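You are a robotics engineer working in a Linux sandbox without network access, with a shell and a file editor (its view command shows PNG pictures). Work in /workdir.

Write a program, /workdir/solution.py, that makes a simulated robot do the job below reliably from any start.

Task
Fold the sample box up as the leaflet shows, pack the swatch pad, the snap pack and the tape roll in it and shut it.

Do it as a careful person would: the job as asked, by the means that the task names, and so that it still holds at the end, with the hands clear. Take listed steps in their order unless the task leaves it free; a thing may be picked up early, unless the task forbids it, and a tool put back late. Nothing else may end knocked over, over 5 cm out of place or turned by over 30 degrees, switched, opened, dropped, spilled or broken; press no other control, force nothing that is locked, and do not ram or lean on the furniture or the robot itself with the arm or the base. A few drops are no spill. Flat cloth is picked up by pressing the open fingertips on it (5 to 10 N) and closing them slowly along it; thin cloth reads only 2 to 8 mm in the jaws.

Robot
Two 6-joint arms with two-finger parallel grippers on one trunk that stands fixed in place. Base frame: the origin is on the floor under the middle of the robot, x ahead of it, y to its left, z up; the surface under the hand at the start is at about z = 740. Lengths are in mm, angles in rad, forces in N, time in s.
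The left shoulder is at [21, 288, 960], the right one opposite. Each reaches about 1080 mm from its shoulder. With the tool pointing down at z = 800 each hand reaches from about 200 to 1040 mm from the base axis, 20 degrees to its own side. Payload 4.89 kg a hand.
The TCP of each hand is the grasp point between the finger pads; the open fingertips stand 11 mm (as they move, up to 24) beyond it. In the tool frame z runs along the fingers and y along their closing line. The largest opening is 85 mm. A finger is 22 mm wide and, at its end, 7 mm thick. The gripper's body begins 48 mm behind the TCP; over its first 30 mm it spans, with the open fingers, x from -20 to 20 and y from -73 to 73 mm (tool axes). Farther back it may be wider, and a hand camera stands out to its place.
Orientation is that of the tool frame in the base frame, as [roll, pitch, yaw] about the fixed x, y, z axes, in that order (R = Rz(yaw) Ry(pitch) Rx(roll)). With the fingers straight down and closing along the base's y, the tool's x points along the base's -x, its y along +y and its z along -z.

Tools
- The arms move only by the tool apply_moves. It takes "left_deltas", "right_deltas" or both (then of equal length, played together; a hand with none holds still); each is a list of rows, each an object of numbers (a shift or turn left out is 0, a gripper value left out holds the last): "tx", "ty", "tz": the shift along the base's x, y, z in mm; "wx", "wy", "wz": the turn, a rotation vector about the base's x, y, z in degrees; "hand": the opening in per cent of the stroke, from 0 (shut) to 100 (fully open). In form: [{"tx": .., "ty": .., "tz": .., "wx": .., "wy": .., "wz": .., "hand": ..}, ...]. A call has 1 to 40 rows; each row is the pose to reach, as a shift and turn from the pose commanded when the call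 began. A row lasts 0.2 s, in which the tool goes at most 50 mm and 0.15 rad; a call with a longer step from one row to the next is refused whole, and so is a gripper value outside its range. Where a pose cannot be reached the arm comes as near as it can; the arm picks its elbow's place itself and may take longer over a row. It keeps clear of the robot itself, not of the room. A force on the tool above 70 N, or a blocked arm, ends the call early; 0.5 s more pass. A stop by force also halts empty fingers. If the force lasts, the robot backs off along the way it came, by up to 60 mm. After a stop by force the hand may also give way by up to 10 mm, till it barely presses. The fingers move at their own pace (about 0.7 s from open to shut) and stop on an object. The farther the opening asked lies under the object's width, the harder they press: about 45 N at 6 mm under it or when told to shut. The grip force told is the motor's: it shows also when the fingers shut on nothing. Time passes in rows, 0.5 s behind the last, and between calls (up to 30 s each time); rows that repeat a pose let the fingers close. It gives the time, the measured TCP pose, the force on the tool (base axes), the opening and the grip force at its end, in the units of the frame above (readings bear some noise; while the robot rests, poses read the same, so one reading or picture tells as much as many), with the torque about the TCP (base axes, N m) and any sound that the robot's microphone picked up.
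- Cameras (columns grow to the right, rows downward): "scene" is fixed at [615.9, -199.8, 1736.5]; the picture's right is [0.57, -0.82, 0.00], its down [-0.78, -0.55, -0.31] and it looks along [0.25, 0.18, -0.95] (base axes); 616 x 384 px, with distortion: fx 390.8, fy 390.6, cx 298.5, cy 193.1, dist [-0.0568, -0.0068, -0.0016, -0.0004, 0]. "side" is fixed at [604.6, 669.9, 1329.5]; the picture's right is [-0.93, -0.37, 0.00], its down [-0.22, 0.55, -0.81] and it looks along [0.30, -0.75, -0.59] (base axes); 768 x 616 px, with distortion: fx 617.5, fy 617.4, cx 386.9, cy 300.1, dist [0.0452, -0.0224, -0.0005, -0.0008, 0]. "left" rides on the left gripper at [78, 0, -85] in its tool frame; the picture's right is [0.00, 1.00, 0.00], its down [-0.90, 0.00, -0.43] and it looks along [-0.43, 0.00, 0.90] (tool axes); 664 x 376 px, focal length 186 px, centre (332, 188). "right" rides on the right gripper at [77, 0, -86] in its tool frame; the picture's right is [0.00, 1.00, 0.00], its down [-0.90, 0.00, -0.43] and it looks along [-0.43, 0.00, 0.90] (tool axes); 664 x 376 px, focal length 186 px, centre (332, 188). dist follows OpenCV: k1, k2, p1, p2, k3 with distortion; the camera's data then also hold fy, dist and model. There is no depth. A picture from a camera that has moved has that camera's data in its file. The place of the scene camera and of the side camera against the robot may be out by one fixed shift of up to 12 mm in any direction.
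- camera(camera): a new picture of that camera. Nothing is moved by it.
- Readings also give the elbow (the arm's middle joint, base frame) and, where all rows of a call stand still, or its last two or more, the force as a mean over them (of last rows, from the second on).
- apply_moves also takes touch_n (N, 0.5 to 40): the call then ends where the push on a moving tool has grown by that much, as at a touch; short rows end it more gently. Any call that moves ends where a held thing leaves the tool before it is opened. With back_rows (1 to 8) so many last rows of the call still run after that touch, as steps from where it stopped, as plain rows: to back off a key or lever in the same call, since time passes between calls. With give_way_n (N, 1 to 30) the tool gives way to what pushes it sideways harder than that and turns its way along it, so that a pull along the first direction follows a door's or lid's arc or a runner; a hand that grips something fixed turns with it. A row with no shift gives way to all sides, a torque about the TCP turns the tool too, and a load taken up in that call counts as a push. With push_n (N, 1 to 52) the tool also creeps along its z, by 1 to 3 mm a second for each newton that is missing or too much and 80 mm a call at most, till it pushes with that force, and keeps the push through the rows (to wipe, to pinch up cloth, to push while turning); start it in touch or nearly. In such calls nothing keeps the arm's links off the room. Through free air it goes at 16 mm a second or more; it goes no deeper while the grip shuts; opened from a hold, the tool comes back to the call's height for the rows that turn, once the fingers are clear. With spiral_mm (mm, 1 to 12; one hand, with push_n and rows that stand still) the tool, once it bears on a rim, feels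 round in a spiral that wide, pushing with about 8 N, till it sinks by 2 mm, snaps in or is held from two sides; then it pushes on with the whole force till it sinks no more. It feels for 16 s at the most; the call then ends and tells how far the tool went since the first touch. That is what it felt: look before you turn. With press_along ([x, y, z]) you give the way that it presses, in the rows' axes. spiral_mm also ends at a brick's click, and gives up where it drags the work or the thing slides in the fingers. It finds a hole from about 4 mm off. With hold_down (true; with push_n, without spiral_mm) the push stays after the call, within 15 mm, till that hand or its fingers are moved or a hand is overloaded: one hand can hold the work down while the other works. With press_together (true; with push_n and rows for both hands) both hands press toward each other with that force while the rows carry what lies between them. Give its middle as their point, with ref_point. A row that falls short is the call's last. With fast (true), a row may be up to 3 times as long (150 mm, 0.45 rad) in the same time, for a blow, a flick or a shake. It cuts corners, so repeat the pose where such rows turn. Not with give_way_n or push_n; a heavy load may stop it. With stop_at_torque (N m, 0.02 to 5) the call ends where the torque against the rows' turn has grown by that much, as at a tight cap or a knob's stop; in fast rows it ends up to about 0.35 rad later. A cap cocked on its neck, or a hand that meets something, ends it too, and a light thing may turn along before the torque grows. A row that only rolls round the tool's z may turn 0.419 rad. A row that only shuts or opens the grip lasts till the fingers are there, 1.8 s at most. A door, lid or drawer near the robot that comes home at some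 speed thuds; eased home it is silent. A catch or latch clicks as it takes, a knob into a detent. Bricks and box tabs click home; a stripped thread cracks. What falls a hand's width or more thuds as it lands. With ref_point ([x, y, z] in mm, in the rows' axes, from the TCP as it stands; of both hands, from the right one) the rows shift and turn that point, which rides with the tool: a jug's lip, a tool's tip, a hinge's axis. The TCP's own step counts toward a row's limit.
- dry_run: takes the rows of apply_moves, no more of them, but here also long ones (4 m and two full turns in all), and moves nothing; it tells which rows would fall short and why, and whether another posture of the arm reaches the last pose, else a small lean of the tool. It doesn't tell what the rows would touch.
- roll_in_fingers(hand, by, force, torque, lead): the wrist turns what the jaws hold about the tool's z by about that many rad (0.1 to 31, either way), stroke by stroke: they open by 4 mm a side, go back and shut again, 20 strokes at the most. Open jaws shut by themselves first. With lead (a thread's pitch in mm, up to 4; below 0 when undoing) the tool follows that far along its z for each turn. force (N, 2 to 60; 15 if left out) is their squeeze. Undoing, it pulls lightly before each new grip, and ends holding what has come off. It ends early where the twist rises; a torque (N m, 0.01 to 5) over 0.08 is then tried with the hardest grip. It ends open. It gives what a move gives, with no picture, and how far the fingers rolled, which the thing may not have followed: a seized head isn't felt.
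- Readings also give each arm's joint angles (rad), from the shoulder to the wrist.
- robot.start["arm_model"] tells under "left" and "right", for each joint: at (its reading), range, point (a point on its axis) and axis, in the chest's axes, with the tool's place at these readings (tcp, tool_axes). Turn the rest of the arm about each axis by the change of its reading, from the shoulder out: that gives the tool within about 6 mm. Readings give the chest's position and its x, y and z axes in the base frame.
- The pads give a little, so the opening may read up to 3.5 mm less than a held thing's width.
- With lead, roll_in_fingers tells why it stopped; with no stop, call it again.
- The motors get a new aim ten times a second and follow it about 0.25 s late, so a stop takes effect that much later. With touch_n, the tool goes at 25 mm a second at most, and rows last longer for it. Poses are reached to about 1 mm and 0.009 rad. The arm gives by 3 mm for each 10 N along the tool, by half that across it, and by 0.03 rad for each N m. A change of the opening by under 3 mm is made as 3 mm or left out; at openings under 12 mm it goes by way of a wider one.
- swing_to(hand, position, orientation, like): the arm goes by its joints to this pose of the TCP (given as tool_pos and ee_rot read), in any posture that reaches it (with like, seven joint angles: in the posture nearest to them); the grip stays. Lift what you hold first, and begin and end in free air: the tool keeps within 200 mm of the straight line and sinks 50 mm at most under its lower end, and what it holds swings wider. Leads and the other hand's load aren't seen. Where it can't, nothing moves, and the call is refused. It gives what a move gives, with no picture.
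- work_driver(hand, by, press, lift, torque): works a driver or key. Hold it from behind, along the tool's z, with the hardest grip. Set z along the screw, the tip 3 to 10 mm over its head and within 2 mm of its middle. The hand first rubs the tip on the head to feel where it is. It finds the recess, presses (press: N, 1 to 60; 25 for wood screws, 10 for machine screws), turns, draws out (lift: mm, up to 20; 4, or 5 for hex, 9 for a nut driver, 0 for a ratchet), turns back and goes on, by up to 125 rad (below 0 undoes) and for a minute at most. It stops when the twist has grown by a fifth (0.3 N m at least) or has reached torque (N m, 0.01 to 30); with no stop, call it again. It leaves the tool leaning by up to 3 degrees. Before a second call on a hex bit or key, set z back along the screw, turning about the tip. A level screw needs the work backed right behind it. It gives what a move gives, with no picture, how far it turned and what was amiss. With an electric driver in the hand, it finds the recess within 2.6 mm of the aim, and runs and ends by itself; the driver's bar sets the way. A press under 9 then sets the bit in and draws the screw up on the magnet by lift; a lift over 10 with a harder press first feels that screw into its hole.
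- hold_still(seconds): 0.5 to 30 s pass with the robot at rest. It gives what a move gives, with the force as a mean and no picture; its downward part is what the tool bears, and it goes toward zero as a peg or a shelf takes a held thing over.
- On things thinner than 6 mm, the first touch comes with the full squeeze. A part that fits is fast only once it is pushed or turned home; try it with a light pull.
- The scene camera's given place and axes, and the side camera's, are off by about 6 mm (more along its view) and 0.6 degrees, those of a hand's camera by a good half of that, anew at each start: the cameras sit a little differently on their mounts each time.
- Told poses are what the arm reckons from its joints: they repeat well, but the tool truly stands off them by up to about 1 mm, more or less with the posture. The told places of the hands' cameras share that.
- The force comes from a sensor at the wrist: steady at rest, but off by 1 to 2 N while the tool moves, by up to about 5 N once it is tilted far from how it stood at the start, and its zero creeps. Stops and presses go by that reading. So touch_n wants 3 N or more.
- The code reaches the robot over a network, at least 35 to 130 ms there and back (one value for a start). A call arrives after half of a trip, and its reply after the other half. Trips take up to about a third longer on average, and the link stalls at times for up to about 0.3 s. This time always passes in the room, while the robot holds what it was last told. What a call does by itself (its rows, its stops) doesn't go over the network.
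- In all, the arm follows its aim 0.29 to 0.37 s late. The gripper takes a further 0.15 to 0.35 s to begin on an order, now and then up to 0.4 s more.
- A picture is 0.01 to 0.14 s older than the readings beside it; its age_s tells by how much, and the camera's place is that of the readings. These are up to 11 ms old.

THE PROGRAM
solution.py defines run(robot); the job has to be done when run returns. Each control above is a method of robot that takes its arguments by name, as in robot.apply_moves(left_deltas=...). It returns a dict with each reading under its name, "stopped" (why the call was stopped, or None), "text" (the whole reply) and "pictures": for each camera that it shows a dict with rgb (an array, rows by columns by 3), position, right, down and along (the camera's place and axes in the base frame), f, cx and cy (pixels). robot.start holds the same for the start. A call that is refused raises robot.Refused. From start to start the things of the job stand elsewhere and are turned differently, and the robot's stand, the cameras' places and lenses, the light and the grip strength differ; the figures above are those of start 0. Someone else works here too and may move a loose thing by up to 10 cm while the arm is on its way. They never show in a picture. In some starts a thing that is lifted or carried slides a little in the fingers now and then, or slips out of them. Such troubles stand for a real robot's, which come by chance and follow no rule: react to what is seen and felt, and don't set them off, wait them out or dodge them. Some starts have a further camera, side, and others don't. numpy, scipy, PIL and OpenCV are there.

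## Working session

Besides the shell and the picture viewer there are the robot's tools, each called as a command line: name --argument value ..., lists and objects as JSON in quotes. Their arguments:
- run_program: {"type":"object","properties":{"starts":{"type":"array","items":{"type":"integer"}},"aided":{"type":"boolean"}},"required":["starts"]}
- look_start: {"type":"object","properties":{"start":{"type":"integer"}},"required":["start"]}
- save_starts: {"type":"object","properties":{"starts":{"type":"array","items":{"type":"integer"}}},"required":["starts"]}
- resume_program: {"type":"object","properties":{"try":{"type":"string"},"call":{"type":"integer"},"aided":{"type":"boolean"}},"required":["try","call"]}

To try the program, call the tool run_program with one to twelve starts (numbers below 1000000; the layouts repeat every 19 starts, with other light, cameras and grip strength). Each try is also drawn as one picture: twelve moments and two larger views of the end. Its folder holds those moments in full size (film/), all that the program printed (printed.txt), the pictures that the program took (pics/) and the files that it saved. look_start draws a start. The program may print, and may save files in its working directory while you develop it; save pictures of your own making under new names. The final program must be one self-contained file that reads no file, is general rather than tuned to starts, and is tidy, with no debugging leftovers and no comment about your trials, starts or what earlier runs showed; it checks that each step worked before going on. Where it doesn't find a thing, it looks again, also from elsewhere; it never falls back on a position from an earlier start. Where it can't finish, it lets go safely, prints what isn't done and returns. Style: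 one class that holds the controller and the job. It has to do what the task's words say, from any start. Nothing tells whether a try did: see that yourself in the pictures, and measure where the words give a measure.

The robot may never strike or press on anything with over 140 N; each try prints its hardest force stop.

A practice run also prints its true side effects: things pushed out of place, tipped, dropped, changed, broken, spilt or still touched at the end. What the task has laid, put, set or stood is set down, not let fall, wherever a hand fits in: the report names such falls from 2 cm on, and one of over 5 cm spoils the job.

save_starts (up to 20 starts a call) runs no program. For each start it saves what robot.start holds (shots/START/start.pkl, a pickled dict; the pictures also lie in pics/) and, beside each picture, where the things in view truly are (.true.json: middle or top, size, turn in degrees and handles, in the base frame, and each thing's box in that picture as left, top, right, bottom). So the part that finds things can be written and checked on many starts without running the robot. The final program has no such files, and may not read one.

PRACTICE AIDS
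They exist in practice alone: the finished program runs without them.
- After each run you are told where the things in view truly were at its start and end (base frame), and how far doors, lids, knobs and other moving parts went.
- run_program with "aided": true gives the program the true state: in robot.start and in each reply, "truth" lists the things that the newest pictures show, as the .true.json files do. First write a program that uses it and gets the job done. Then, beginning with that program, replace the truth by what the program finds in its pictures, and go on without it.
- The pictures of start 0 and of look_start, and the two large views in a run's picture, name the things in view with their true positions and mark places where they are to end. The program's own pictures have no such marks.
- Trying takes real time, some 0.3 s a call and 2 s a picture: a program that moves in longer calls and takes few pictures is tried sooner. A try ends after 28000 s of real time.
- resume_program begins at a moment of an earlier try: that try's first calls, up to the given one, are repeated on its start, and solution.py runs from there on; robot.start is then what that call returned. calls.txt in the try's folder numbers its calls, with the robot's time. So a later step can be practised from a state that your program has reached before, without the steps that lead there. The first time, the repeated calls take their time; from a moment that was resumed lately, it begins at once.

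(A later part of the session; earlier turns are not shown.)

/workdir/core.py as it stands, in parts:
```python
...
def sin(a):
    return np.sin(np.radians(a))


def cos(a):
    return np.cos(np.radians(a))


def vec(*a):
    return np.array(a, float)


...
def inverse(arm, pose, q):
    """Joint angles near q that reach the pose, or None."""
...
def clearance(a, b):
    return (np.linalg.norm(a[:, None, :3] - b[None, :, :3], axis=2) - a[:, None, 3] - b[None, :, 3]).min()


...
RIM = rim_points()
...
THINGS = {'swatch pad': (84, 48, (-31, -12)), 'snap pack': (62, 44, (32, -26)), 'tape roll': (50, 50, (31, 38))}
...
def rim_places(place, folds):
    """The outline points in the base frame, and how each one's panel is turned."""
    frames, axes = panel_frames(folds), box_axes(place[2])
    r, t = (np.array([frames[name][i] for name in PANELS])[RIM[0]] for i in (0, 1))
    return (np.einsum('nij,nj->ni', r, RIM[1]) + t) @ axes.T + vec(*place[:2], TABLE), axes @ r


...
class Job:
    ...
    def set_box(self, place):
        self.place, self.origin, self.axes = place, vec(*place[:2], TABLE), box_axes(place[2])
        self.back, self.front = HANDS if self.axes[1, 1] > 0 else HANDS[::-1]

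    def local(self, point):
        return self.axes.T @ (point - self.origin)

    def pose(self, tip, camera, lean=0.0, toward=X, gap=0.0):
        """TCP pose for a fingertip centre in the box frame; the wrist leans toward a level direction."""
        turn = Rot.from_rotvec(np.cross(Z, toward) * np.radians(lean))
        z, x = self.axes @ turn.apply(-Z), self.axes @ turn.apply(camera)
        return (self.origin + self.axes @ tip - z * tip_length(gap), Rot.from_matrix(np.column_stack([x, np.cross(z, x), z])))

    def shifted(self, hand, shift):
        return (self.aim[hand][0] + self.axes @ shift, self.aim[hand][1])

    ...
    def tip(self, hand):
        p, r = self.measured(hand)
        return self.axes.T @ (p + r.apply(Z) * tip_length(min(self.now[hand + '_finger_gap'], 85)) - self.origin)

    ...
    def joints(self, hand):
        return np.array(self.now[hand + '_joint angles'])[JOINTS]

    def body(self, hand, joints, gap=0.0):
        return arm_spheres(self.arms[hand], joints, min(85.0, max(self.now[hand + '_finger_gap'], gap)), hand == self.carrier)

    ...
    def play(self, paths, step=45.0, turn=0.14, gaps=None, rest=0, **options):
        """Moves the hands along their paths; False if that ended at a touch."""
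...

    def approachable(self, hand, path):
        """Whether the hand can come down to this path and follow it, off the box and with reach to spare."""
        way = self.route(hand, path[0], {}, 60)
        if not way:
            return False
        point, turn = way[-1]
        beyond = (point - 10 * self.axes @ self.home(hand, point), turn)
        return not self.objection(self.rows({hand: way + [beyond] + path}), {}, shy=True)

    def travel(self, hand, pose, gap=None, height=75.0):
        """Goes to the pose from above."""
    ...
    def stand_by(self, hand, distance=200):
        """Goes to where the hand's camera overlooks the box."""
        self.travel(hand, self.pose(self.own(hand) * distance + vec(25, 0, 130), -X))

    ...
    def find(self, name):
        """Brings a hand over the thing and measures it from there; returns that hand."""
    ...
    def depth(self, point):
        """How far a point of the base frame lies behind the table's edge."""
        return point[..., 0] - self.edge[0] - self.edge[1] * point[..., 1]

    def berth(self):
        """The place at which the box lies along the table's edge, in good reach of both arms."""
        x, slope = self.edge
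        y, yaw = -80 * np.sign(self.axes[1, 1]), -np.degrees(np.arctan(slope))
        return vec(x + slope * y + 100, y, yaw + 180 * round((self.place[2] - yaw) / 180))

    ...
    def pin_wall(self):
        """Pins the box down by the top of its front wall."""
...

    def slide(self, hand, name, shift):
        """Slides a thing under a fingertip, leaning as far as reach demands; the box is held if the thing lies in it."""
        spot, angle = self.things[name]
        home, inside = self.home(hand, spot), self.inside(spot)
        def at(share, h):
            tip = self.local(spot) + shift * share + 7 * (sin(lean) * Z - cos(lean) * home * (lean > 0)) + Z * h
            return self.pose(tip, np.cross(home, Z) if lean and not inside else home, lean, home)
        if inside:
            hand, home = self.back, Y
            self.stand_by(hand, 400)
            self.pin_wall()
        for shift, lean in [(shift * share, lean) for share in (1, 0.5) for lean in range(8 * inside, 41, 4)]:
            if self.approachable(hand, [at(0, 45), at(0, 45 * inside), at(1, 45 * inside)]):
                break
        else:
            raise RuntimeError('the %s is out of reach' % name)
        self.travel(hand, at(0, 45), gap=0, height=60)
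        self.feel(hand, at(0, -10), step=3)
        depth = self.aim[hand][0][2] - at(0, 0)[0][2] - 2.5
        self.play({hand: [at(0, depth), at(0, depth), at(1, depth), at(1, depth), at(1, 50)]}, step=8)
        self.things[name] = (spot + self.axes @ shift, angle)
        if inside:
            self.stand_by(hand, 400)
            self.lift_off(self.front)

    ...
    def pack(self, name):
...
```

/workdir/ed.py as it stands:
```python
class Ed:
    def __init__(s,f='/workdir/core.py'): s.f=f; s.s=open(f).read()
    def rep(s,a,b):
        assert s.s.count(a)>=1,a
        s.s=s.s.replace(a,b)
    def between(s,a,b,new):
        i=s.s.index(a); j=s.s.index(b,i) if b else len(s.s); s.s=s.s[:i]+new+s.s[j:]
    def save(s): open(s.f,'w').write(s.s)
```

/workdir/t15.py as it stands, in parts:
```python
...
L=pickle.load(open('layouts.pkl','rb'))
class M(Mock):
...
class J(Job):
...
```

run_program --starts '[24,25,26,27,28,29,31]'

```text
start 24: the program ran to its end; ended at 1210 s after 596 calls; force stops 0; side effects: none; picture: runs/066_start24/film.png
truly, at the start (base frame, mm): sample box middle [711.0, -152.0, 741.0], turned 1.0 degrees; swatch pad middle [892.0, 332.0, 749.0], turned 13.0 degrees; sample box inside top [711.0, -151.0, 743.0], turned 1.0 degrees; snap pack middle [946.0, -335.0, 749.0], turned -39.0 degrees; tape roll middle [913.0, -209.0, 750.0], turned 45.0 degrees; sample box lid flap middle [706.0, 154.0, 741.0], turned to 0.0 degrees (shut 90.0, open 0.0); sample box left front ear middle [600.0, -261.0, 741.0], turned to -0.0 degrees (shut 90.0, open 0.0); sample box inner wall middle [713.0, -317.0, 741.0], turned to -0.0 degrees (shut 90.0, open 0.0); sample box wall top middle [713.0, -289.0, 741.0], turned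 to -0.0 degrees (shut 90.0, open 0.0); sample box front wall middle [712.0, -260.0, 741.0], turned to -0.0 degrees (shut 90.0, open 0.0); sample box lid middle [707.0, 57.0, 741.0], turned to 0.0 degrees (shut 90.0, open 0.0); sample box left lid wing middle [606.0, 59.0, 741.0], turned to 0.0 degrees (shut 90.0, open 0.0); sample box left side middle [598.0, -154.0, 741.0], turned to 0.0 degrees (shut 90.0, open 0.0); sample box right lid wing middle [809.0, 62.0, 741.0], turned to 0.0 degrees (shut 90.0, open 0.0); sample box right front ear middle [824.0, -258.0, 741.0], turned to -0.0 degrees (shut 90.0, open 0.0); sample box back wall middle [709.0, -45.0, 741.0], turned to -0.0 degrees (shut 90.0, open 0.0)
truly, at the end (base frame, mm): sample box middle [626.0, -80.0, 741.0], turned -2.0 degrees; swatch pad middle [593.0, -91.0, 752.0], turned 87.0 degrees; sample box inside top [626.0, -78.0, 743.0], turned -2.0 degrees; snap pack middle [656.0, -106.0, 752.0], turned -93.0 degrees; tape roll middle [658.0, -44.0, 753.0], turned 119.0 degrees; sample box wall top middle [623.0, -159.0, 793.0], turned to 89.8 degrees (shut 90.0, open 0.0); sample box front wall middle [623.0, -162.0, 767.0], turned to 89.4 degrees (shut 90.0, open 0.0); sample box right front ear middle [680.0, -161.0, 767.0], turned to 89.6 degrees (shut 90.0, open 0.0); sample box inner wall middle [623.0, -155.0, 767.0], turned to 89.4 degrees (shut 90.0, open 0.0); sample box lid flap middle [623.0, -150.0, 772.0], turned to 87.3 degrees (shut 90.0, open 0.0); sample box left front ear middle [565.0, -156.0, 767.0], turned to 89.6 degrees (shut 90.0, open 0.0); sample box lid middle [626.0, -73.0, 793.0], turned to 92.3 degrees (shut 90.0, open 0.0); sample box right lid wing middle [708.0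, -79.0, 773.0], turned to 90.2 degrees (shut 90.0, open 0.0); sample box right side middle [713.0, -83.0, 767.0], turned to 89.2 degrees (shut 90.0, open 0.0); sample box left lid wing middle [544.0, -73.0, 773.0], turned to 89.5 degrees (shut 90.0, open 0.0); sample box left side middle [539.0, -77.0, 767.0], turned to 89.2 degrees (shut 90.0, open 0.0)
truly, parts that move: sample box lid flap turns from 90 (shut) to 0 (open) degrees: 0 at the start, 0 to 104.8 on the way, 87.3 at the end; sample box left front ear turns from 90 (shut) to 0 (open) degrees: -0 at the start, -9.6 to 143.9 on the way, 89.6 at the end; sample box inner wall turns from 90 (shut) to 0 (open) degrees: -0 at the start, -0.7 to 109.6 on the way, 89.4 at the end; sample box wall top turns from 90 (shut) to 0 (open) degrees: -0 at the start, -0 to 108 on the way, 89.8 at the end; sample box front wall turns from 90 (shut) to 0 (open) degrees: -0 at the start, -0 to 90.7 on the way, 89.4 at the end; sample box lid turns from 90 (shut) to 0 (open) degrees: 0 at the start, -0.7 to 92.3 on the way, 92.3 at the end; sample box left lid wing turns from 90 (shut) to 0 (open) degrees: 0 at the start, 0 to 151.6 on the way, 89.5 at the end; sample box left side turns from 90 (shut) to 0 (open) degrees: 0 at the start, 0 to 139.2 on the way, 89.2 at the end
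The box is folded, packed and shut.

start 25: the program ran to its end; ended at 1154 s after 546 calls; force stops 0; side effects: none; picture: runs/066_start25/film.png
truly, at the start (base frame, mm): sample box middle [768.0, 1.0, 741.0], turned 15.0 degrees; swatch pad middle [723.0, 400.0, 749.0], turned -155.0 degrees; sample box inside top [768.0, 3.0, 743.0], turned 15.0 degrees; snap pack middle [628.0, -248.0, 749.0], turned -104.0 degrees; tape roll middle [970.0, -359.0, 750.0], turned -141.0 degrees; sample box left lid wing middle [616.0, 181.0, 741.0], turned to 0.0 degrees (shut 90.0, open 0.0); sample box lid middle [715.0, 204.0, 741.0], turned to 0.0 degrees (shut 90.0, open 0.0); sample box lid flap middle [690.0, 298.0, 741.0], turned to 0.0 degrees (shut 90.0, open 0.0); sample box back wall middle [741.0, 105.0, 741.0], turned to -0.0 degrees (shut 90.0, open 0.0); sample box left back ear middle [633.0, 76.0, 741.0], turned to 0.0 degrees (shut 90.0, open 0.0); sample box left front ear middle [688.0, -131.0, 741.0], turned to -0.0 degrees (shut 90.0, open 0.0); sample box right lid wing middle [812.0, 233.0, 741.0], turned to 0.0 degrees (shut 90.0, open 0.0); sample box right back ear middle [849.0, 133.0, 741.0], turned to 0.0 degrees (shut 90.0, open 0.0); sample box left side middle [660.0, -27.0, 741.0], turned to 0.0 degrees (shut 90.0, open 0.0); sample box inner wall middle [811.0, -158.0, 741.0], turned to -0.0 degrees (shut 90.0, open 0.0); sample box wall top middle [803.0, -130.0, 741.0], turned to -0.0 degrees (shut 90.0, open 0.0)
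truly, at the end (base frame, mm): sample box middle [646.0, -82.0, 741.0], turned 7.0 degrees; swatch pad middle [613.0, -97.0, 752.0], turned -83.0 degrees; sample box inside top [645.0, -80.0, 743.0], turned 7.0 degrees; snap pack middle [680.0, -104.0, 752.0], turned -83.0 degrees; tape roll middle [670.0, -41.0, 753.0], turned -58.0 degrees; sample box wall top middle [655.0, -160.0, 793.0], turned to 90.5 degrees (shut 90.0, open 0.0); sample box front wall middle [655.0, -163.0, 767.0], turned to 89.4 degrees (shut 90.0, open 0.0); sample box right front ear middle [712.0, -153.0, 767.0], turned to 89.6 degrees (shut 90.0, open 0.0); sample box inner wall middle [654.0, -156.0, 767.0], turned to 88.7 degrees (shut 90.0, open 0.0); sample box lid flap middle [654.0, -152.0, 770.0], turned to 86.6 degrees (shut 90.0, open 0.0); sample box left front ear middle [598.0, -166.0, 767.0], turned to 89.6 degrees (shut 90.0, open 0.0); sample box lid middle [645.0, -75.0, 792.0], turned to 93.1 degrees (shut 90.0, open 0.0); sample box right lid wing middle [726.0, -68.0, 772.0], turned to 90.4 degrees (shut 90.0, open 0.0); sample box right side middle [732.0, -72.0, 767.0], turned to 89.4 degrees (shut 90.0, open 0.0); sample box left lid wing middle [564.0, -87.0, 772.0], turned to 89.4 degrees (shut 90.0, open 0.0); sample box left side middle [559.0, -92.0, 767.0], turned to 89.4 degrees (shut 90.0, open 0.0)
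truly, parts that move: sample box left lid wing turns from 90 (shut) to 0 (open) degrees: 0 at the start, 0 to 153 on the way, 89.4 at the end; sample box lid turns from 90 (shut) to 0 (open) degrees: 0 at the start, -0.8 to 93.1 on the way, 93.1 at the end; sample box lid flap turns from 90 (shut) to 0 (open) degrees: 0 at the start, 0 to 106.7 on the way, 86.6 at the end; sample box back wall turns from 90 (shut) to 0 (open) degrees: -0 at the start, -0.6 to 90.6 on the way, 87.6 at the end; sample box left back ear turns from 90 (shut) to 0 (open) degrees: 0 at the start, -5.6 to 161.2 on the way, 89.5 at the end; sample box left front ear turns from 90 (shut) to 0 (open) degrees: -0 at the start, -5.6 to 145 on the way, 89.6 at the end; sample box right lid wing turns from 90 (shut) to 0 (open) degrees: 0 at the start, 0 to 152.9 on the way, 90.4 at the end; sample box right back ear turns from 90 (shut) to 0 (open) degrees: 0 at the start, -8 to 154.1 on the way, 89.5 at the end
The box is folded, packed and shut.

start 26: the program ran to its end; ended at 1046 s after 483 calls; force stops 0; side effects: none; picture: runs/066_start26/film.png
truly, at the start (base frame, mm): sample box middle [724.0, -302.0, 741.0], turned -10.0 degrees; swatch pad middle [989.0, 81.0, 749.0], turned 164.0 degrees; sample box inside top [724.0, -300.0, 743.0], turned -10.0 degrees; snap pack middle [579.0, -532.0, 749.0], turned 160.0 degrees; tape roll middle [749.0, -585.0, 750.0], turned -145.0 degrees; sample box left lid wing middle [659.0, -75.0, 741.0], turned to 0.0 degrees (shut 90.0, open 0.0); sample box lid flap middle [775.0, 1.0, 741.0], turned to 0.0 degrees (shut 90.0, open 0.0); sample box left front ear middle [596.0, -389.0, 741.0], turned to -0.0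 degrees (shut 90.0, open 0.0); sample box lid middle [759.0, -95.0, 741.0], turned to 0.0 degrees (shut 90.0, open 0.0); sample box left back ear middle [631.0, -178.0, 741.0], turned to 0.0 degrees (shut 90.0, open 0.0); sample box left side middle [613.0, -283.0, 741.0], turned to 0.0 degrees (shut 90.0, open 0.0); sample box back wall middle [742.0, -196.0, 741.0], turned to -0.0 degrees (shut 90.0, open 0.0); sample box right lid wing middle [860.0, -109.0, 741.0], turned to 0.0 degrees (shut 90.0, open 0.0); sample box inner wall middle [696.0, -464.0, 741.0], turned to -0.0 degrees (shut 90.0, open 0.0); sample box wall top middle [701.0, -436.0, 741.0], turned to -0.0 degrees (shut 90.0, open 0.0); sample box front wall middle [706.0, -408.0, 741.0], turned to -0.0 degrees (shut 90.0, open 0.0)
truly, at the end (base frame, mm): sample box middle [635.0, -78.0, 741.0], turned -6.0 degrees; swatch pad middle [825.0, 142.0, 749.0], turned 164.0 degrees; sample box inside top [635.0, -76.0, 743.0], turned -6.0 degrees; snap pack middle [579.0, -532.0, 749.0], turned 160.0 degrees; tape roll middle [749.0, -585.0, 750.0], turned -145.0 degrees; sample box right lid wing middle [733.0, 92.0, 832.0], turned to 90.5 degrees (shut 90.0, open 0.0); sample box lid flap middle [659.0, 171.0, 878.0], turned to 53.8 degrees (shut 90.0, open 0.0); sample box lid middle [653.0, 108.0, 814.0], turned to -0.9 degrees (shut 90.0, open 0.0); sample box right back ear middle [700.0, -7.0, 767.0], turned to 92.3 degrees (shut 90.0, open 0.0); sample box back wall middle [645.0, 24.0, 756.0], turned to 35.3 degrees (shut 90.0, open 0.0); sample box right side middle [721.0, -86.0, 767.0], turned to 89.2 degrees (shut 90.0, open 0.0); sample box left lid wing middle [570.0, 107.0, 832.0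], turned to 89.8 degrees (shut 90.0, open 0.0); sample box left back ear middle [584.0, 3.0, 767.0], turned to 95.6 degrees (shut 90.0, open 0.0); sample box left front ear middle [570.0, -150.0, 767.0], turned to 89.6 degrees (shut 90.0, open 0.0); sample box right front ear middle [684.0, -162.0, 767.0], turned to 89.6 degrees (shut 90.0, open 0.0); sample box wall top middle [627.0, -156.0, 793.0], turned to 89.8 degrees (shut 90.0, open 0.0)
truly, parts that move: sample box left lid wing turns from 90 (shut) to 0 (open) degrees: 0 at the start, 0 to 152.1 on the way, 89.8 at the end; sample box lid flap turns from 90 (shut) to 0 (open) degrees: 0 at the start, 0 to 105.3 on the way, 53.8 at the end; sample box left front ear turns from 90 (shut) to 0 (open) degrees: -0 at the start, -6.4 to 142.8 on the way, 89.6 at the end; sample box lid turns from 90 (shut) to 0 (open) degrees: 0 at the start, -0.9 to 4.1 on the way, -0.9 at the end; sample box left back ear turns from 90 (shut) to 0 (open) degrees: 0 at the start, -6.4 to 160.5 on the way, 95.6 at the end; sample box left side turns from 90 (shut) to 0 (open) degrees: 0 at the start, 0 to 137.7 on the way, 89.2 at the end; sample box back wall turns from 90 (shut) to 0 (open) degrees: -0 at the start, -0.2 to 35.3 on the way, 35.3 at the end; sample box right lid wing turns from 90 (shut) to 0 (open) degrees: 0 at the start, 0 to 152 on the way, 90.5 at the end
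Could not pack the swatch pad: the swatch pad is out of reach.
Could not pack the swatch pad: the swatch pad is out of reach.
Could not pack the swatch pad: the swatch pad is out of reach.
Could not pack the swatch pad: the swatch pad is out of reach.
Could not pack the swatch pad: the swatch pad is out of reach.
Not done: pack the swatch pad, pack the snap pack, pack the tape roll, shut the lid.

start 27: the program ran to its end; ended at 1180 s after 587 calls; force stops 0; side effects: none; picture: runs/066_start27/film.png
truly, at the start (base frame, mm): sample box middle [813.0, -160.0, 741.0], turned 43.0 degrees; swatch pad middle [897.0, 142.0, 749.0], turned 29.0 degrees; sample box inside top [812.0, -159.0, 743.0], turned 43.0 degrees; snap pack middle [875.0, -561.0, 749.0], turned -17.0 degrees; tape roll middle [877.0, -400.0, 750.0], turned 39.0 degrees; sample box lid flap middle [602.0, 63.0, 741.0], turned to 0.0 degrees (shut 90.0, open 0.0); sample box lid middle [669.0, -8.0, 741.0], turned to -0.0 degrees (shut 90.0, open 0.0); sample box right lid wing middle [741.0, 64.0, 741.0], turned to 0.0 degrees (shut 90.0, open 0.0); sample box left lid wing middle [593.0, -76.0, 741.0], turned to 0.0 degrees (shut 90.0, open 0.0); sample box left front ear middle [806.0, -315.0, 741.0], turned to -0.0 degrees (shut 90.0, open 0.0); sample box back wall middle [739.0, -82.0, 741.0], turned to -0.0 degrees (shut 90.0, open 0.0); sample box left side middle [732.0, -237.0, 741.0], turned to 0.0 degrees (shut 90.0, open 0.0); sample box right back ear middle [821.0, -5.0, 741.0], turned to 0.0 degrees (shut 90.0, open 0.0); sample box left back ear middle [659.0, -160.0, 741.0], turned to 0.0 degrees (shut 90.0, open 0.0); sample box front wall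 middle [887.0, -238.0, 741.0], turned to -0.0 degrees (shut 90.0, open 0.0); sample box wall top middle [907.0, -259.0, 741.0], turned to -0.0 degrees (shut 90.0, open 0.0)
truly, at the end (base frame, mm): sample box middle [732.0, -80.0, 741.0], turned 1.0 degrees; swatch pad middle [696.0, -92.0, 752.0], turned 95.0 degrees; sample box inside top [732.0, -78.0, 743.0], turned 1.0 degrees; snap pack middle [765.0, -104.0, 752.0], turned -88.0 degrees; tape roll middle [762.0, -40.0, 753.0], turned 116.0 degrees; sample box wall top middle [734.0, -158.0, 793.0], turned to 90.1 degrees (shut 90.0, open 0.0); sample box front wall middle [734.0, -161.0, 767.0], turned to 89.4 degrees (shut 90.0, open 0.0); sample box right front ear middle [792.0, -157.0, 767.0], turned to 89.6 degrees (shut 90.0, open 0.0); sample box inner wall middle [734.0, -154.0, 767.0], turned to 89.1 degrees (shut 90.0, open 0.0); sample box lid flap middle [734.0, -150.0, 770.0], turned to 86.7 degrees (shut 90.0, open 0.0); sample box left front ear middle [677.0, -159.0, 767.0], turned to 89.6 degrees (shut 90.0, open 0.0); sample box lid middle [732.0, -72.0, 792.0], turned to 93.0 degrees (shut 90.0, open 0.0); sample box right lid wing middle [814.0, -73.0, 772.0], turned to 89.6 degrees (shut 90.0, open 0.0); sample box right side middle [819.0, -77.0, 767.0], turned to 89.3 degrees (shut 90.0, open 0.0); sample box left lid wing middle [650.0, -78.0, 772.0], turned to 89.5 degrees (shut 90.0, open 0.0); sample box left side middle [645.0, -82.0, 767.0], turned to 89.3 degrees (shut 90.0, open 0.0)
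truly, parts that move: sample box lid flap turns from 90 (shut) to 0 (open) degrees: 0 at the start, 0 to 105.1 on the way, 86.7 at the end; sample box lid turns from 90 (shut) to 0 (open) degrees: -0 at the start, -0.8 to 93 on the way, 93 at the end; sample box right lid wing turns from 90 (shut) to 0 (open) degrees: 0 at the start, 0 to 151.3 on the way, 89.6 at the end; sample box left lid wing turns from 90 (shut) to 0 (open) degrees: 0 at the start, 0 to 151.2 on the way, 89.5 at the end; sample box left front ear turns from 90 (shut) to 0 (open) degrees: -0 at the start, -8 to 144 on the way, 89.6 at the end; sample box back wall turns from 90 (shut) to 0 (open) degrees: -0 at the start, -0.1 to 90.7 on the way, 87.6 at the end; sample box left side turns from 90 (shut) to 0 (open) degrees: 0 at the start, 0 to 138.4 on the way, 89.3 at the end; sample box right back ear turns from 90 (shut) to 0 (open) degrees: 0 at the start, -9.5 to 160.1 on the way, 89.5 at the end
The box is folded, packed and shut.

start 28: the program ran to its end; ended at 1084 s after 537 calls; force stops 0; side effects: none; picture: runs/066_start28/film.png
truly, at the start (base frame, mm): sample box middle [814.0, -17.0, 741.0], turned 155.0 degrees; swatch pad middle [862.0, 277.0, 749.0], turned -110.0 degrees; sample box inside top [813.0, -19.0, 743.0], turned 155.0 degrees; snap pack middle [706.0, -555.0, 749.0], turned -120.0 degrees; tape roll middle [768.0, -432.0, 750.0], turned -3.0 degrees; sample box right side middle [712.0, 30.0, 741.0], turned to 0.0 degrees (shut 90.0, open 0.0); sample box right front ear middle [757.0, 127.0, 741.0], turned to -0.0 degrees (shut 90.0, open 0.0); sample box right back ear middle [668.0, -68.0, 741.0], turned to 0.0 degrees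 (shut 90.0, open 0.0); sample box right lid wing middle [633.0, -168.0, 741.0], turned to 0.0 degrees (shut 90.0, open 0.0); sample box front wall middle [859.0, 81.0, 741.0], turned to -0.0 degrees (shut 90.0, open 0.0); sample box wall top middle [871.0, 107.0, 741.0], turned to -0.0 degrees (shut 90.0, open 0.0); sample box back wall middle [769.0, -115.0, 741.0], turned to -0.0 degrees (shut 90.0, open 0.0); sample box inner wall middle [882.0, 133.0, 741.0], turned to -0.0 degrees (shut 90.0, open 0.0)
truly, at the end (base frame, mm): sample box middle [675.0, 75.0, 741.0], turned 176.0 degrees; swatch pad middle [644.0, 90.0, 752.0], turned -94.0 degrees; sample box inside top [675.0, 74.0, 743.0], turned 176.0 degrees; snap pack middle [709.0, 100.0, 752.0], turned -94.0 degrees; tape roll middle [704.0, 35.0, 753.0], turned 39.0 degrees; sample box wall top middle [681.0, 154.0, 793.0], turned to 90.3 degrees (shut 90.0, open 0.0); sample box front wall middle [681.0, 157.0, 767.0], turned to 89.4 degrees (shut 90.0, open 0.0); sample box left front ear middle [739.0, 149.0, 767.0], turned to 89.6 degrees (shut 90.0, open 0.0); sample box inner wall middle [681.0, 150.0, 767.0], turned to 88.9 degrees (shut 90.0, open 0.0); sample box lid flap middle [681.0, 145.0, 772.0], turned to 87.3 degrees (shut 90.0, open 0.0); sample box right front ear middle [624.0, 158.0, 767.0], turned to 89.6 degrees (shut 90.0, open 0.0); sample box lid middle [675.0, 68.0, 793.0], turned to 92.4 degrees (shut 90.0, open 0.0); sample box left lid wing middle [757.0, 65.0, 773.0], turned to 90.5 degrees (shut 90.0, open 0.0); sample box left side middle [762.0, 69.0, 767.0], turned to 89.3 degrees (shut 90.0, open 0.0); sample box right lid wing middle [593.0, 77.0, 773.0], turned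 to 89.3 degrees (shut 90.0, open 0.0); sample box right side middle [589.0, 82.0, 767.0], turned to 89.3 degrees (shut 90.0, open 0.0)
truly, parts that move: sample box right side turns from 90 (shut) to 0 (open) degrees: 0 at the start, 0 to 138.6 on the way, 89.3 at the end; sample box right front ear turns from 90 (shut) to 0 (open) degrees: -0 at the start, -8.3 to 145.2 on the way, 89.6 at the end; sample box right back ear turns from 90 (shut) to 0 (open) degrees: 0 at the start, -8.2 to 161.7 on the way, 89.4 at the end; sample box right lid wing turns from 90 (shut) to 0 (open) degrees: 0 at the start, 0 to 150.9 on the way, 89.3 at the end; sample box front wall turns from 90 (shut) to 0 (open) degrees: -0 at the start, -0 to 90.8 on the way, 89.4 at the end; sample box wall top turns from 90 (shut) to 0 (open) degrees: -0 at the start, -0 to 109.9 on the way, 90.3 at the end; sample box back wall turns from 90 (shut) to 0 (open) degrees: -0 at the start, -0.3 to 90.6 on the way, 87.5 at the end; sample box inner wall turns from 90 (shut) to 0 (open) degrees: -0 at the start, -0 to 106.8 on the way, 88.9 at the end
Could not pack the tape roll: it slipped out of the hand.
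The box is folded, packed and shut.

start 29: the program ran to its end; ended at 1132 s after 537 calls; force stops 0; side effects: none; picture: runs/066_start29/film.png
truly, at the start (base frame, mm): sample box middle [738.0, -76.0, 741.0], turned 15.0 degrees; swatch pad middle [922.0, 408.0, 749.0], turned -11.0 degrees; sample box inside top [738.0, -75.0, 743.0], turned 15.0 degrees; snap pack middle [670.0, -388.0, 749.0], turned -81.0 degrees; tape roll middle [818.0, -406.0, 750.0], turned -149.0 degrees; sample box left lid wing middle [585.0, 103.0, 741.0], turned to 0.0 degrees (shut 90.0, open 0.0); sample box lid flap middle [659.0, 220.0, 741.0], turned to 0.0 degrees (shut 90.0, open 0.0); sample box lid middle [684.0, 126.0, 741.0], turned to 0.0 degrees (shut 90.0, open 0.0); sample box left front ear middle [657.0, -209.0, 741.0], turned to -0.0 degrees (shut 90.0, open 0.0); sample box left back ear middle [602.0, -2.0, 741.0], turned to 0.0 degrees (shut 90.0, open 0.0); sample box back wall middle [711.0, 28.0, 741.0], turned to -0.0 degrees (shut 90.0, open 0.0); sample box inner wall middle [780.0, -235.0, 741.0], turned to -0.0 degrees (shut 90.0, open 0.0); sample box right lid wing middle [782.0, 155.0, 741.0], turned to 0.0 degrees (shut 90.0, open 0.0); sample box wall top middle [773.0, -208.0, 741.0], turned to -0.0 degrees (shut 90.0, open 0.0); sample box front wall middle [765.0, -180.0, 741.0], turned to -0.0 degrees (shut 90.0, open 0.0); sample box left side middle [630.0, -105.0, 741.0], turned to 0.0 degrees (shut 90.0, open 0.0)
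truly, at the end (base frame, mm): sample box middle [654.0, -78.0, 741.0], turned -6.0 degrees; swatch pad middle [621.0, -87.0, 752.0], turned -97.0 degrees; sample box inside top [655.0, -76.0, 743.0], turned -6.0 degrees; snap pack middle [684.0, -105.0, 752.0], turned -96.0 degrees; tape roll middle [690.0, -42.0, 753.0], turned -80.0 degrees; sample box wall top middle [647.0, -156.0, 793.0], turned to 90.1 degrees (shut 90.0, open 0.0); sample box front wall middle [646.0, -159.0, 767.0], turned to 89.4 degrees (shut 90.0, open 0.0); sample box right front ear middle [704.0, -161.0, 767.0], turned to 89.6 degrees (shut 90.0, open 0.0); sample box inner wall middle [647.0, -152.0, 767.0], turned to 89.1 degrees (shut 90.0, open 0.0); sample box lid flap middle [648.0, -148.0, 772.0], turned to 87.3 degrees (shut 90.0, open 0.0); sample box left front ear middle [590.0, -150.0, 767.0], turned to 89.6 degrees (shut 90.0, open 0.0); sample box lid middle [655.0, -71.0, 793.0], turned to 92.4 degrees (shut 90.0, open 0.0); sample box right lid wing middle [737.0, -82.0, 773.0], turned to 88.9 degrees (shut 90.0, open 0.0); sample box right side middle [741.0, -86.0, 767.0], turned to 89.3 degrees (shut 90.0, open 0.0); sample box left lid wing middle [573.0, -66.0, 773.0], turned to 88.9 degrees (shut 90.0, open 0.0); sample box left side middle [568.0, -69.0, 767.0], turned to 89.3 degrees (shut 90.0, open 0.0)
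truly, parts that move: sample box left lid wing turns from 90 (shut) to 0 (open) degrees: 0 at the start, 0 to 150.2 on the way, 88.9 at the end; sample box lid flap turns from 90 (shut) to 0 (open) degrees: 0 at the start, 0 to 106.1 on the way, 87.3 at the end; sample box lid turns from 90 (shut) to 0 (open) degrees: 0 at the start, -1 to 92.4 on the way, 92.4 at the end; sample box left front ear turns from 90 (shut) to 0 (open) degrees: -0 at the start, -6.9 to 140.9 on the way, 89.6 at the end; sample box left back ear turns from 90 (shut) to 0 (open) degrees: 0 at the start, -6.9 to 161.1 on the way, 89.4 at the end; sample box back wall turns from 90 (shut) to 0 (open) degrees: -0 at the start, -0.4 to 90.7 on the way, 87.5 at the end; sample box inner wall turns from 90 (shut) to 0 (open) degrees: -0 at the start, -0.6 to 106.3 on the way, 89.1 at the end; sample box right lid wing turns from 90 (shut) to 0 (open) degrees: 0 at the start, 0 to 150.3 on the way, 88.9 at the end
The box is folded, packed and shut.

start 31: the program ran to its end; ended at 1121 s after 532 calls; force stops 0; side effects: none; picture: runs/066_start31/film.png
truly, at the start (base frame, mm): sample box middle [716.0, 27.0, 741.0], turned -152.0 degrees; swatch pad middle [936.0, 82.0, 749.0], turned -85.0 degrees; sample box inside top [716.0, 25.0, 743.0], turned -152.0 degrees; snap pack middle [594.0, -458.0, 749.0], turned -66.0 degrees; tape roll middle [792.0, -394.0, 750.0], turned -17.0 degrees; sample box inner wall middle [639.0, 172.0, 741.0], turned to 0.0 degrees (shut 90.0, open 0.0); sample box wall top middle [652.0, 147.0, 741.0], turned to -0.0 degrees (shut 90.0, open 0.0); sample box front wall middle [666.0, 122.0, 741.0], turned to -0.0 degrees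 (shut 90.0, open 0.0); sample box right front ear middle [566.0, 70.0, 741.0], turned to -0.0 degrees (shut 90.0, open 0.0); sample box left front ear middle [765.0, 174.0, 741.0], turned to -0.0 degrees (shut 90.0, open 0.0); sample box right lid wing middle [724.0, -209.0, 741.0], turned to 0.0 degrees (shut 90.0, open 0.0); sample box right side middle [616.0, -25.0, 741.0], turned to 0.0 degrees (shut 90.0, open 0.0); sample box left side middle [815.0, 79.0, 741.0], turned to 0.0 degrees (shut 90.0, open 0.0); sample box right back ear middle [666.0, -120.0, 741.0], turned to 0.0 degrees (shut 90.0, open 0.0); sample box lid flap middle [858.0, -245.0, 741.0], turned to 0.0 degrees (shut 90.0, open 0.0); sample box lid middle [813.0, -159.0, 741.0], turned to 0.0 degrees (shut 90.0, open 0.0)
truly, at the end (base frame, mm): sample box middle [671.0, 77.0, 741.0], turned 175.0 degrees; swatch pad middle [635.0, 91.0, 752.0], turned -98.0 degrees; sample box inside top [671.0, 75.0, 743.0], turned 175.0 degrees; tape roll middle [699.0, 35.0, 753.0], turned 68.0 degrees; sample box wall top middle [678.0, 155.0, 793.0], turned to 90.1 degrees (shut 90.0, open 0.0); sample box front wall middle [679.0, 158.0, 767.0], turned to 89.4 degrees (shut 90.0, open 0.0); sample box left front ear middle [735.0, 149.0, 767.0], turned to 89.6 degrees (shut 90.0, open 0.0); sample box inner wall middle [678.0, 151.0, 767.0], turned to 89.1 degrees (shut 90.0, open 0.0); sample box lid flap middle [677.0, 146.0, 771.0], turned to 87.2 degrees (shut 90.0, open 0.0); sample box right front ear middle [621.0, 160.0, 767.0], turned to 89.6 degrees (shut 90.0, open 0.0); sample box lid middle [670.0, 69.0, 792.0], turned to 92.5 degrees (shut 90.0, open 0.0); sample box left lid wing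 middle [752.0, 65.0, 773.0], turned to 91.3 degrees (shut 90.0, open 0.0); sample box left side middle [757.0, 68.0, 767.0], turned to 89.3 degrees (shut 90.0, open 0.0); sample box right lid wing middle [589.0, 80.0, 773.0], turned to 89.4 degrees (shut 90.0, open 0.0); sample box right side middle [584.0, 85.0, 767.0], turned to 89.3 degrees (shut 90.0, open 0.0); sample box left back ear middle [722.0, -7.0, 767.0], turned to 89.4 degrees (shut 90.0, open 0.0)
truly, parts that move: sample box inner wall turns from 90 (shut) to 0 (open) degrees: 0 at the start, 0 to 108.2 on the way, 89.1 at the end; sample box wall top turns from 90 (shut) to 0 (open) degrees: -0 at the start, -0 to 108.1 on the way, 90.1 at the end; sample box front wall turns from 90 (shut) to 0 (open) degrees: -0 at the start, -0 to 90.8 on the way, 89.4 at the end; sample box right front ear turns from 90 (shut) to 0 (open) degrees: -0 at the start, -7.1 to 146.2 on the way, 89.6 at the end; sample box left front ear turns from 90 (shut) to 0 (open) degrees: -0 at the start, -7.4 to 143.8 on the way, 89.6 at the end; sample box right lid wing turns from 90 (shut) to 0 (open) degrees: 0 at the start, 0 to 152.1 on the way, 89.4 at the end; sample box right side turns from 90 (shut) to 0 (open) degrees: 0 at the start, 0 to 138 on the way, 89.3 at the end; sample box left side turns from 90 (shut) to 0 (open) degrees: 0 at the start, 0 to 138.2 on the way, 89.3 at the end
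The box is folded, packed and shut.
```

```bash
cd /workdir; python3 - <<'E'
import glob,cv2,numpy as np
f=sorted(glob.glob('runs/066_start31/pics/*.png')); print([x.split('/')[-1] for x in f[-16:]])
ims=[cv2.resize(cv2.imread(x),(443,251)) for x in f[-12:]]
for i,x in zip(ims,f[-12:]): cv2.putText(i,x.split('/')[-1],(5,20),0,.6,(0,255,255),2)
cv2.imwrite('v/a.png',np.vstack([np.hstack(ims[i:i+3]) for i in range(0,12,3)]))
E
```

```text
['436_right.png', '450_left.png', '454_left.png', '463_left.png', '474_left.png', '484_left.png', '488_right.png', '499_right.png', '502_right.png', '512_right.png', '524_left.png', '529_right.png', '539_right.png', '552_left.png', '556_left.png', '587_left.png']
```

View /workdir/v/a.png

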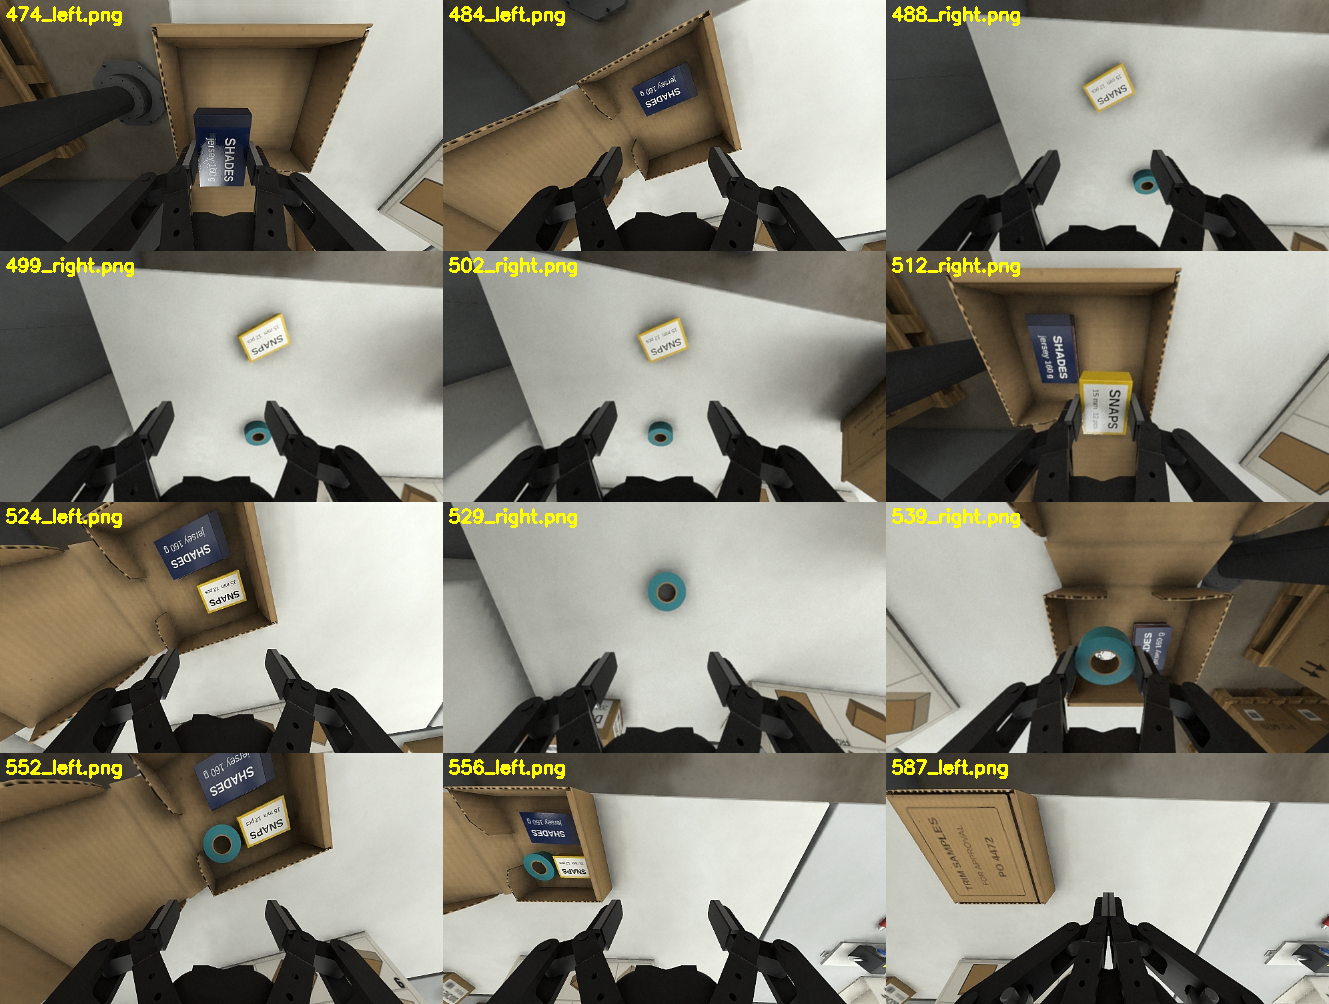

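```bash
cd /workdir && cat > t16.py <<'E'
exec(open('t15.py').read().split("rng=")[0])
i=7; l=L[i]; n='swatch pad'
for p in [(989,81),(923,105),(890,118),(857,130),(825,142)]:
    r=M(i); r.w=48; j=J(r); j.edge=l['edge']; j.set_box(vec(635,-78,-6)); j.folds=F; j.slid=0
    j.things={n:(vec(*p,759),164)}; core.spot_thing=lambda v,n,near=None: j.things[n]
    j.stand_by(j.front); j.stand_by(j.back,400); h=j.find(n); j.play({},gaps={h:70}); x,y,_=j.local(j.things[n][0])
    print(p,h,(round(x),round(y)),j.tip(h),j.joints(h))
    for a in (164,344):
        g=j.pose(vec(x,y,5),j.axes.T@vec(cos(a),sin(a),0),gap=48); obj=[]
        o=j.objection; j.objection=lambda *a,**k:(obj.append(o(*a,**k)),obj[-1])[1]
        ok=j.approachable(h,[g]); del j.objection
        print('  ',a,ok,len(obj),set(obj),obj[-1])
print(j.arms['left'].range)
E
python3 t16.py
```

```text
(989, 81) left (335, 195) [319.  199.3 101.4] [ 0.2  1.3  0.3  1.9  1.5 -0.1]
   164 False 30 {'a pose is out of reach of the left arm'} a pose is out of reach of the left arm
   344 False 30 {'a pose is out of reach of the left arm'} a pose is out of reach of the left arm
(923, 105) left (267, 212) [250.8 216.2 101.4] [ 0.2  1.   0.9  2.2  1.5 -0.2]
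   164 False 2 {None, 'a pose is out of reach of the left arm'} a pose is out of reach of the left arm
   344 False 30 {'a pose is out of reach of the left arm'} a pose is out of reach of the left arm
(890, 118) left (233, 222) [238.  220.4 101.7] [ 0.2  1.1  0.5  1.7  1.6 -0.2]
   164 True 2 {None} None
   344 False 30 {'a pose is out of reach of the left arm'} a pose is out of reach of the left arm
(857, 130) left (199, 230) [242.7 219.2 101.7] [ 0.2  1.2  0.5  1.6  1.6 -0.2]
   164 False 2 {None, 'the box is in the way'} the box is in the way
   344 False 30 {'a pose is out of reach of the left arm'} a pose is out of reach of the left arm
(825, 142) left (166, 239) [209.6 227.8 101.7] [ 0.2  1.   0.7  1.8  1.6 -0.2]
   164 False 12 {None, 'the box is in the way'} the box is in the way
   344 False 30 {'a pose is out of reach of the left arm'} a pose is out of reach of the left arm
[[-3.   3. ]
 [-1.7  2. ]
 [ 0.   2.9]
 [-1.2  4.8]
 [-3.   3. ]
 [-3.1  3.1]]
```

```bash
cd /workdir && python3 - <<'E'
from ed import Ed
e=Ed()
e.rep("""        box = np.c_[rim_places(self.place, self.folds)[0], np.full(len(RIM[0]), 6.0)]
""","""        box = box_spheres(self.place, self.folds)
""")
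e.rep('''def sample(image, pixels):''','''def box_spheres(place, folds):
    return np.c_[rim_places(place, folds)[0], np.full(len(RIM[0]), 6.0)]


def sample(image, pixels):''')
e.rep("""                shift = 70 * home if x > 170 or not -170 < y < 300 else -40 * Y if y < -85 else 40 * X
""","""                shift = self.way_to_grip(hand, spot, grips)
""")
e.rep('''    def take(self, hand, name):''','''    def way_to_grip(self, hand, spot, grips):
        """The shortest slide over the table after which one of these grips has room and reach to spare."""
        box, home = box_spheres(self.place, self.folds), self.axes @ self.home(hand, spot)
        def roomy(point, turn):
            q = inverse(self.arms[hand], (point, turn), self.joints(hand))
            return q is not None and clearance(self.body(hand, q), box) > 12
        def passage(shift):
            return clearance(np.c_[np.linspace(spot, spot + shift, 10), np.full(10, 45.0)], box)
        for shift in (way * vec(cos(a), sin(a), 0) for way in (30, 50, 75, 100, 140, 200) for a in range(0, 360, 30)):
            if self.depth(spot + shift) > 45 and passage(shift) > min(0, passage(0) - 1):
                if any(roomy(p + shift + 60 * Z - 22 * home, r) and roomy(p + shift, r) for p, r in grips):
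                    return self.axes.T @ shift * min(1, 100 / np.linalg.norm(shift))
        return self.axes.T @ home * 70

    def take(self, hand, name):''')
e.save()
E
cat > t17.py <<'E'
import sys,time,traceback
exec(open('t15.py').read().split("rng=")[0])
rng=np.random.default_rng(int(sys.argv[1]))
class K(J):
    def slide(s,h,n,shift):
        s.log.append(shift[:2].round().astype(int).tolist()); super().slide(h,n,shift); p,a=s.things[n]; s.things[n]=(p+rng.normal(0,5,3)*(1,1,0),a+rng.normal(0,4))
t0=time.time(); N=0; S=[]
while time.time()-t0<540:
    i=rng.integers(19) if N>3 else 7; l=L[i]; n=list(THINGS)[rng.integers(3) if N>3 else 0]
    r=M(i); r.w=THINGS[n][1]; j=K(r); j.edge=l['edge']; j.set_box(l['true']); j.set_box(j.berth()); j.folds=F; j.slid=0; j.log=[]
    p,a=l['things'][n]; d=rng.uniform(0,360); p=p+(N>3)*rng.uniform(30,100)*vec(cos(d),sin(d),0)
    if N>3 and rng.random()<.5: p=j.origin+j.axes@vec(rng.uniform(-30,260),rng.uniform(-250,400),19); a=rng.uniform(0,360)
    lp=j.local(p)
    if j.depth(p)<30 or abs(lp[0])<125 and -125<lp[1]<200: continue
    j.things={n:(p,a)}; core.spot_thing=lambda v,n,near=None: j.things[n]; N+=1
    try:
        j.stand_by(j.front); j.stand_by(j.back,400); j.pack(n); S.append(j.slid)
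    except RuntimeError as e:
        print(i,n,p[:2].round(),lp[:2].round(),round(a),j.log,e,[(x.name) for x in traceback.extract_tb(e.__traceback__)[2:]],flush=True)
print(N,np.bincount(S))
E
export OMP_NUM_THREADS=1; (python3 t17.py 1 > o1.txt 2>&1 &); python3 t17.py 2 > o2.txt 2>&1; sleep 10; cat o1.txt o2.txt
```

```text
10 swatch pad [787. 172.] [117. 260.] 106 [[50, 3]] the swatch pad is out of reach ['take', 'slide', 'slide', 'slide']
2 swatch pad [804.  55.] [131. 123.] 47 [[30, -3]] the swatch pad is out of reach ['take', 'slide', 'slide', 'slide']
7 swatch pad [1071.   99.] [422. 211.] 164 [[-90, 43]] the swatch pad is out of reach ['take', 'slide', 'slide', 'slide']
4 snap pack [627. 158.] [ 10. 238.] 254 [[2, 75]] the snap pack is out of reach ['take', 'slide', 'slide', 'slide']
14 swatch pad [741. 146.] [ 93. 217.] 277 [[99, -11]] the swatch pad is out of reach ['take', 'slide', 'slide', 'slide']
9 tape roll [ 653. -147.] [  1. 228.] 123 [[-43, 90]] the tape roll is out of reach ['take', 'slide', 'slide', 'slide']
1 tape roll [721. 184.] [ 64. 261.] 20 [[2, 50]] the tape roll is out of reach ['take', 'slide', 'slide', 'slide']
7 swatch pad [1022.   16.] [380. 124.] 164 [[-56, 83]] the swatch pad is out of reach ['take', 'slide', 'slide', 'slide']
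18 tape roll [674. 156.] [ 36. 235.] 345 [[52, 85]] the tape roll is out of reach ['take', 'slide', 'slide', 'slide']
11 tape roll [665. 123.] [ 17. 202.] 297 [[99, -13]] the tape roll is out of reach ['take', 'slide', 'slide', 'slide']
18 snap pack [618. 169.] [-19. 250.] 30 [[3, 100]] the snap pack is out of reach ['take', 'slide', 'slide', 'slide']
9 snap pack [ 785. -124.] [131. 194.] 283 [[50, -4]] the snap pack is out of reach ['take', 'slide', 'slide', 'slide']
185 [144  28   1]
18 snap pack [659. 190.] [ 23. 269.] 221 [[66, 36]] the snap pack is out of reach ['take', 'slide', 'slide', 'slide']
11 snap pack [704. 182.] [ 64. 256.] 301 [[45, 60]] the snap pack is out of reach ['take', 'slide', 'slide', 'slide']
10 swatch pad [677. 198.] [  5. 279.] 247 [[-2, 30], [30, 2]] the swatch pad is out of reach ['take', 'slide', 'slide', 'slide']
10 tape roll [705. 187.] [ 34. 270.] 292 [[22, 45]] the tape roll is out of reach ['take', 'slide', 'slide', 'slide']
1 swatch pad [671. 121.] [ 12. 201.] 35 [[100, -4]] the swatch pad is out of reach ['take', 'slide', 'slide', 'slide']
2 swatch pad [810.  26.] [135.  93.] 111 [[27, 12]] the swatch pad is out of reach ['take', 'slide', 'slide', 'slide']
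7 swatch pad [683. 178.] [ 30. 261.] 28 [[33, 68]] the swatch pad is out of reach ['take', 'slide', 'slide', 'slide']
8 swatch pad [810. 169.] [ 92. 245.] 29 [[75, -4]] the swatch pad is out of reach ['take', 'slide', 'slide', 'slide']
16 swatch pad [654. 160.] [  3. 241.] 337 [[11, 99]] the swatch pad is out of reach ['take', 'slide', 'slide', 'slide']
205 [159  33   4]
```

```bash
cd /workdir && python3 - <<'E'
from ed import Ed
e=Ed()
e.between("    def slide(self, hand, name, shift):","        self.travel(hand, at(0, 45), gap=0",'''    def slide(self, hand, name, shift):
        """Slides a thing under a fingertip, leaning as reach and room demand; the box is held if the thing lies in it."""
        spot, angle = self.things[name]
        home, inside = self.home(hand, spot), self.inside(spot)
        def at(share, h):
            tip = self.local(spot) + shift * share + 7 * (sin(lean) * Z - cos(lean) * toward * (lean > 0)) + Z * h
            return self.pose(tip, camera, lean, toward)
        stances = [(0, home, home)] + [(lean, toward, side * np.cross(toward, Z))
                                       for lean in range(4, 53, 4) for toward in (home, X, Y) for side in (1, -1)]
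        if inside:
            hand, stances = self.back, [(lean, Y, Y) for lean in (8, 16, 24)]
            self.stand_by(hand, 400)
            self.pin_wall()
        self.play({hand: self.shifted(hand, Z * max(0, 70 - self.tip(hand)[2]))})
        self.play({}, gaps={hand: 0})
        for shift, (lean, toward, camera) in itertools.product((shift, shift / 2), stances):
            path = [at(0, 45), at(0, 45 * inside), at(1, 45 * inside)]
            if all(self.room_at(hand, pose) > 0 for pose in path) and self.approachable(hand, path):
                break
        else:
            raise RuntimeError('the %s is out of reach' % name)
''')
e.rep("self.travel(hand, at(0, 45), gap=0, height=60)","self.travel(hand, at(0, 45), height=60)")
e.rep('''        def roomy(point, turn):
            q = inverse(self.arms[hand], (point, turn), self.joints(hand))
            return q is not None and clearance(self.body(hand, q), box) > 12
''','')
e.rep("if any(roomy(p + shift + 60 * Z - 22 * home, r) and roomy(p + shift, r) for p, r in grips):",
      "if any(all(self.room_at(hand, (p + shift + spare, r)) > 12 for spare in (60 * Z - 22 * home, 0)) for p, r in grips):")
e.rep('''    def approachable(self''','''    def room_at(self, hand, pose):
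        """How far the arm would be from the box at this pose; below zero if it is out of reach."""
        q = inverse(self.arms[hand], pose, self.joints(hand))
        return -1 if q is None else clearance(self.body(hand, q), box_spheres(self.place, self.folds))

    def approachable(self''')
e.save()
E
sed -i 's/rng.uniform(-30,260),rng.uniform(-250,400)/rng.uniform(0,220),rng.uniform(-180,350)/' t17.py
export OMP_NUM_THREADS=1; (python3 t17.py 1 > o1.txt 2>&1 &); python3 t17.py 2 > o2.txt 2>&1; sleep 15; cat o1.txt o2.txt
```

```text
4 snap pack [648. 138.] [ 30. 218.] 254 [[2, 100]] the snap pack is out of reach ['take', 'slide', 'slide', 'slide']
14 swatch pad [743. 130.] [ 93. 201.] 277 [[99, -11]] the swatch pad is out of reach ['take', 'slide', 'slide', 'slide']
9 tape roll [ 677. -131.] [ 24. 210.] 123 [[100, -8]] the tape roll is out of reach ['take', 'slide', 'slide', 'slide']
18 tape roll [688. 137.] [ 50. 216.] 345 [[100, -3]] the tape roll is out of reach ['take', 'slide', 'slide', 'slide']
18 snap pack [646. 147.] [  8. 227.] 30 [[100, -3]] the snap pack is out of reach ['take', 'slide', 'slide', 'slide']
270 [217  44   4]
18 snap pack [677. 164.] [ 40. 243.] 221 [[39, 64]] the snap pack is out of reach ['take', 'slide', 'slide', 'slide']
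11 snap pack [714. 160.] [ 71. 233.] 301 [[99, -13]] the snap pack is out of reach ['take', 'slide', 'slide', 'slide']
16 swatch pad [678. 142.] [ 25. 221.] 337 [[91, 41]] the swatch pad is out of reach ['take', 'slide', 'slide', 'slide']
5 swatch pad [642. 123.] [  2. 203.] 243 [[47, 88]] the swatch pad is out of reach ['take', 'slide', 'slide', 'slide']
315 [257  49   5]
```

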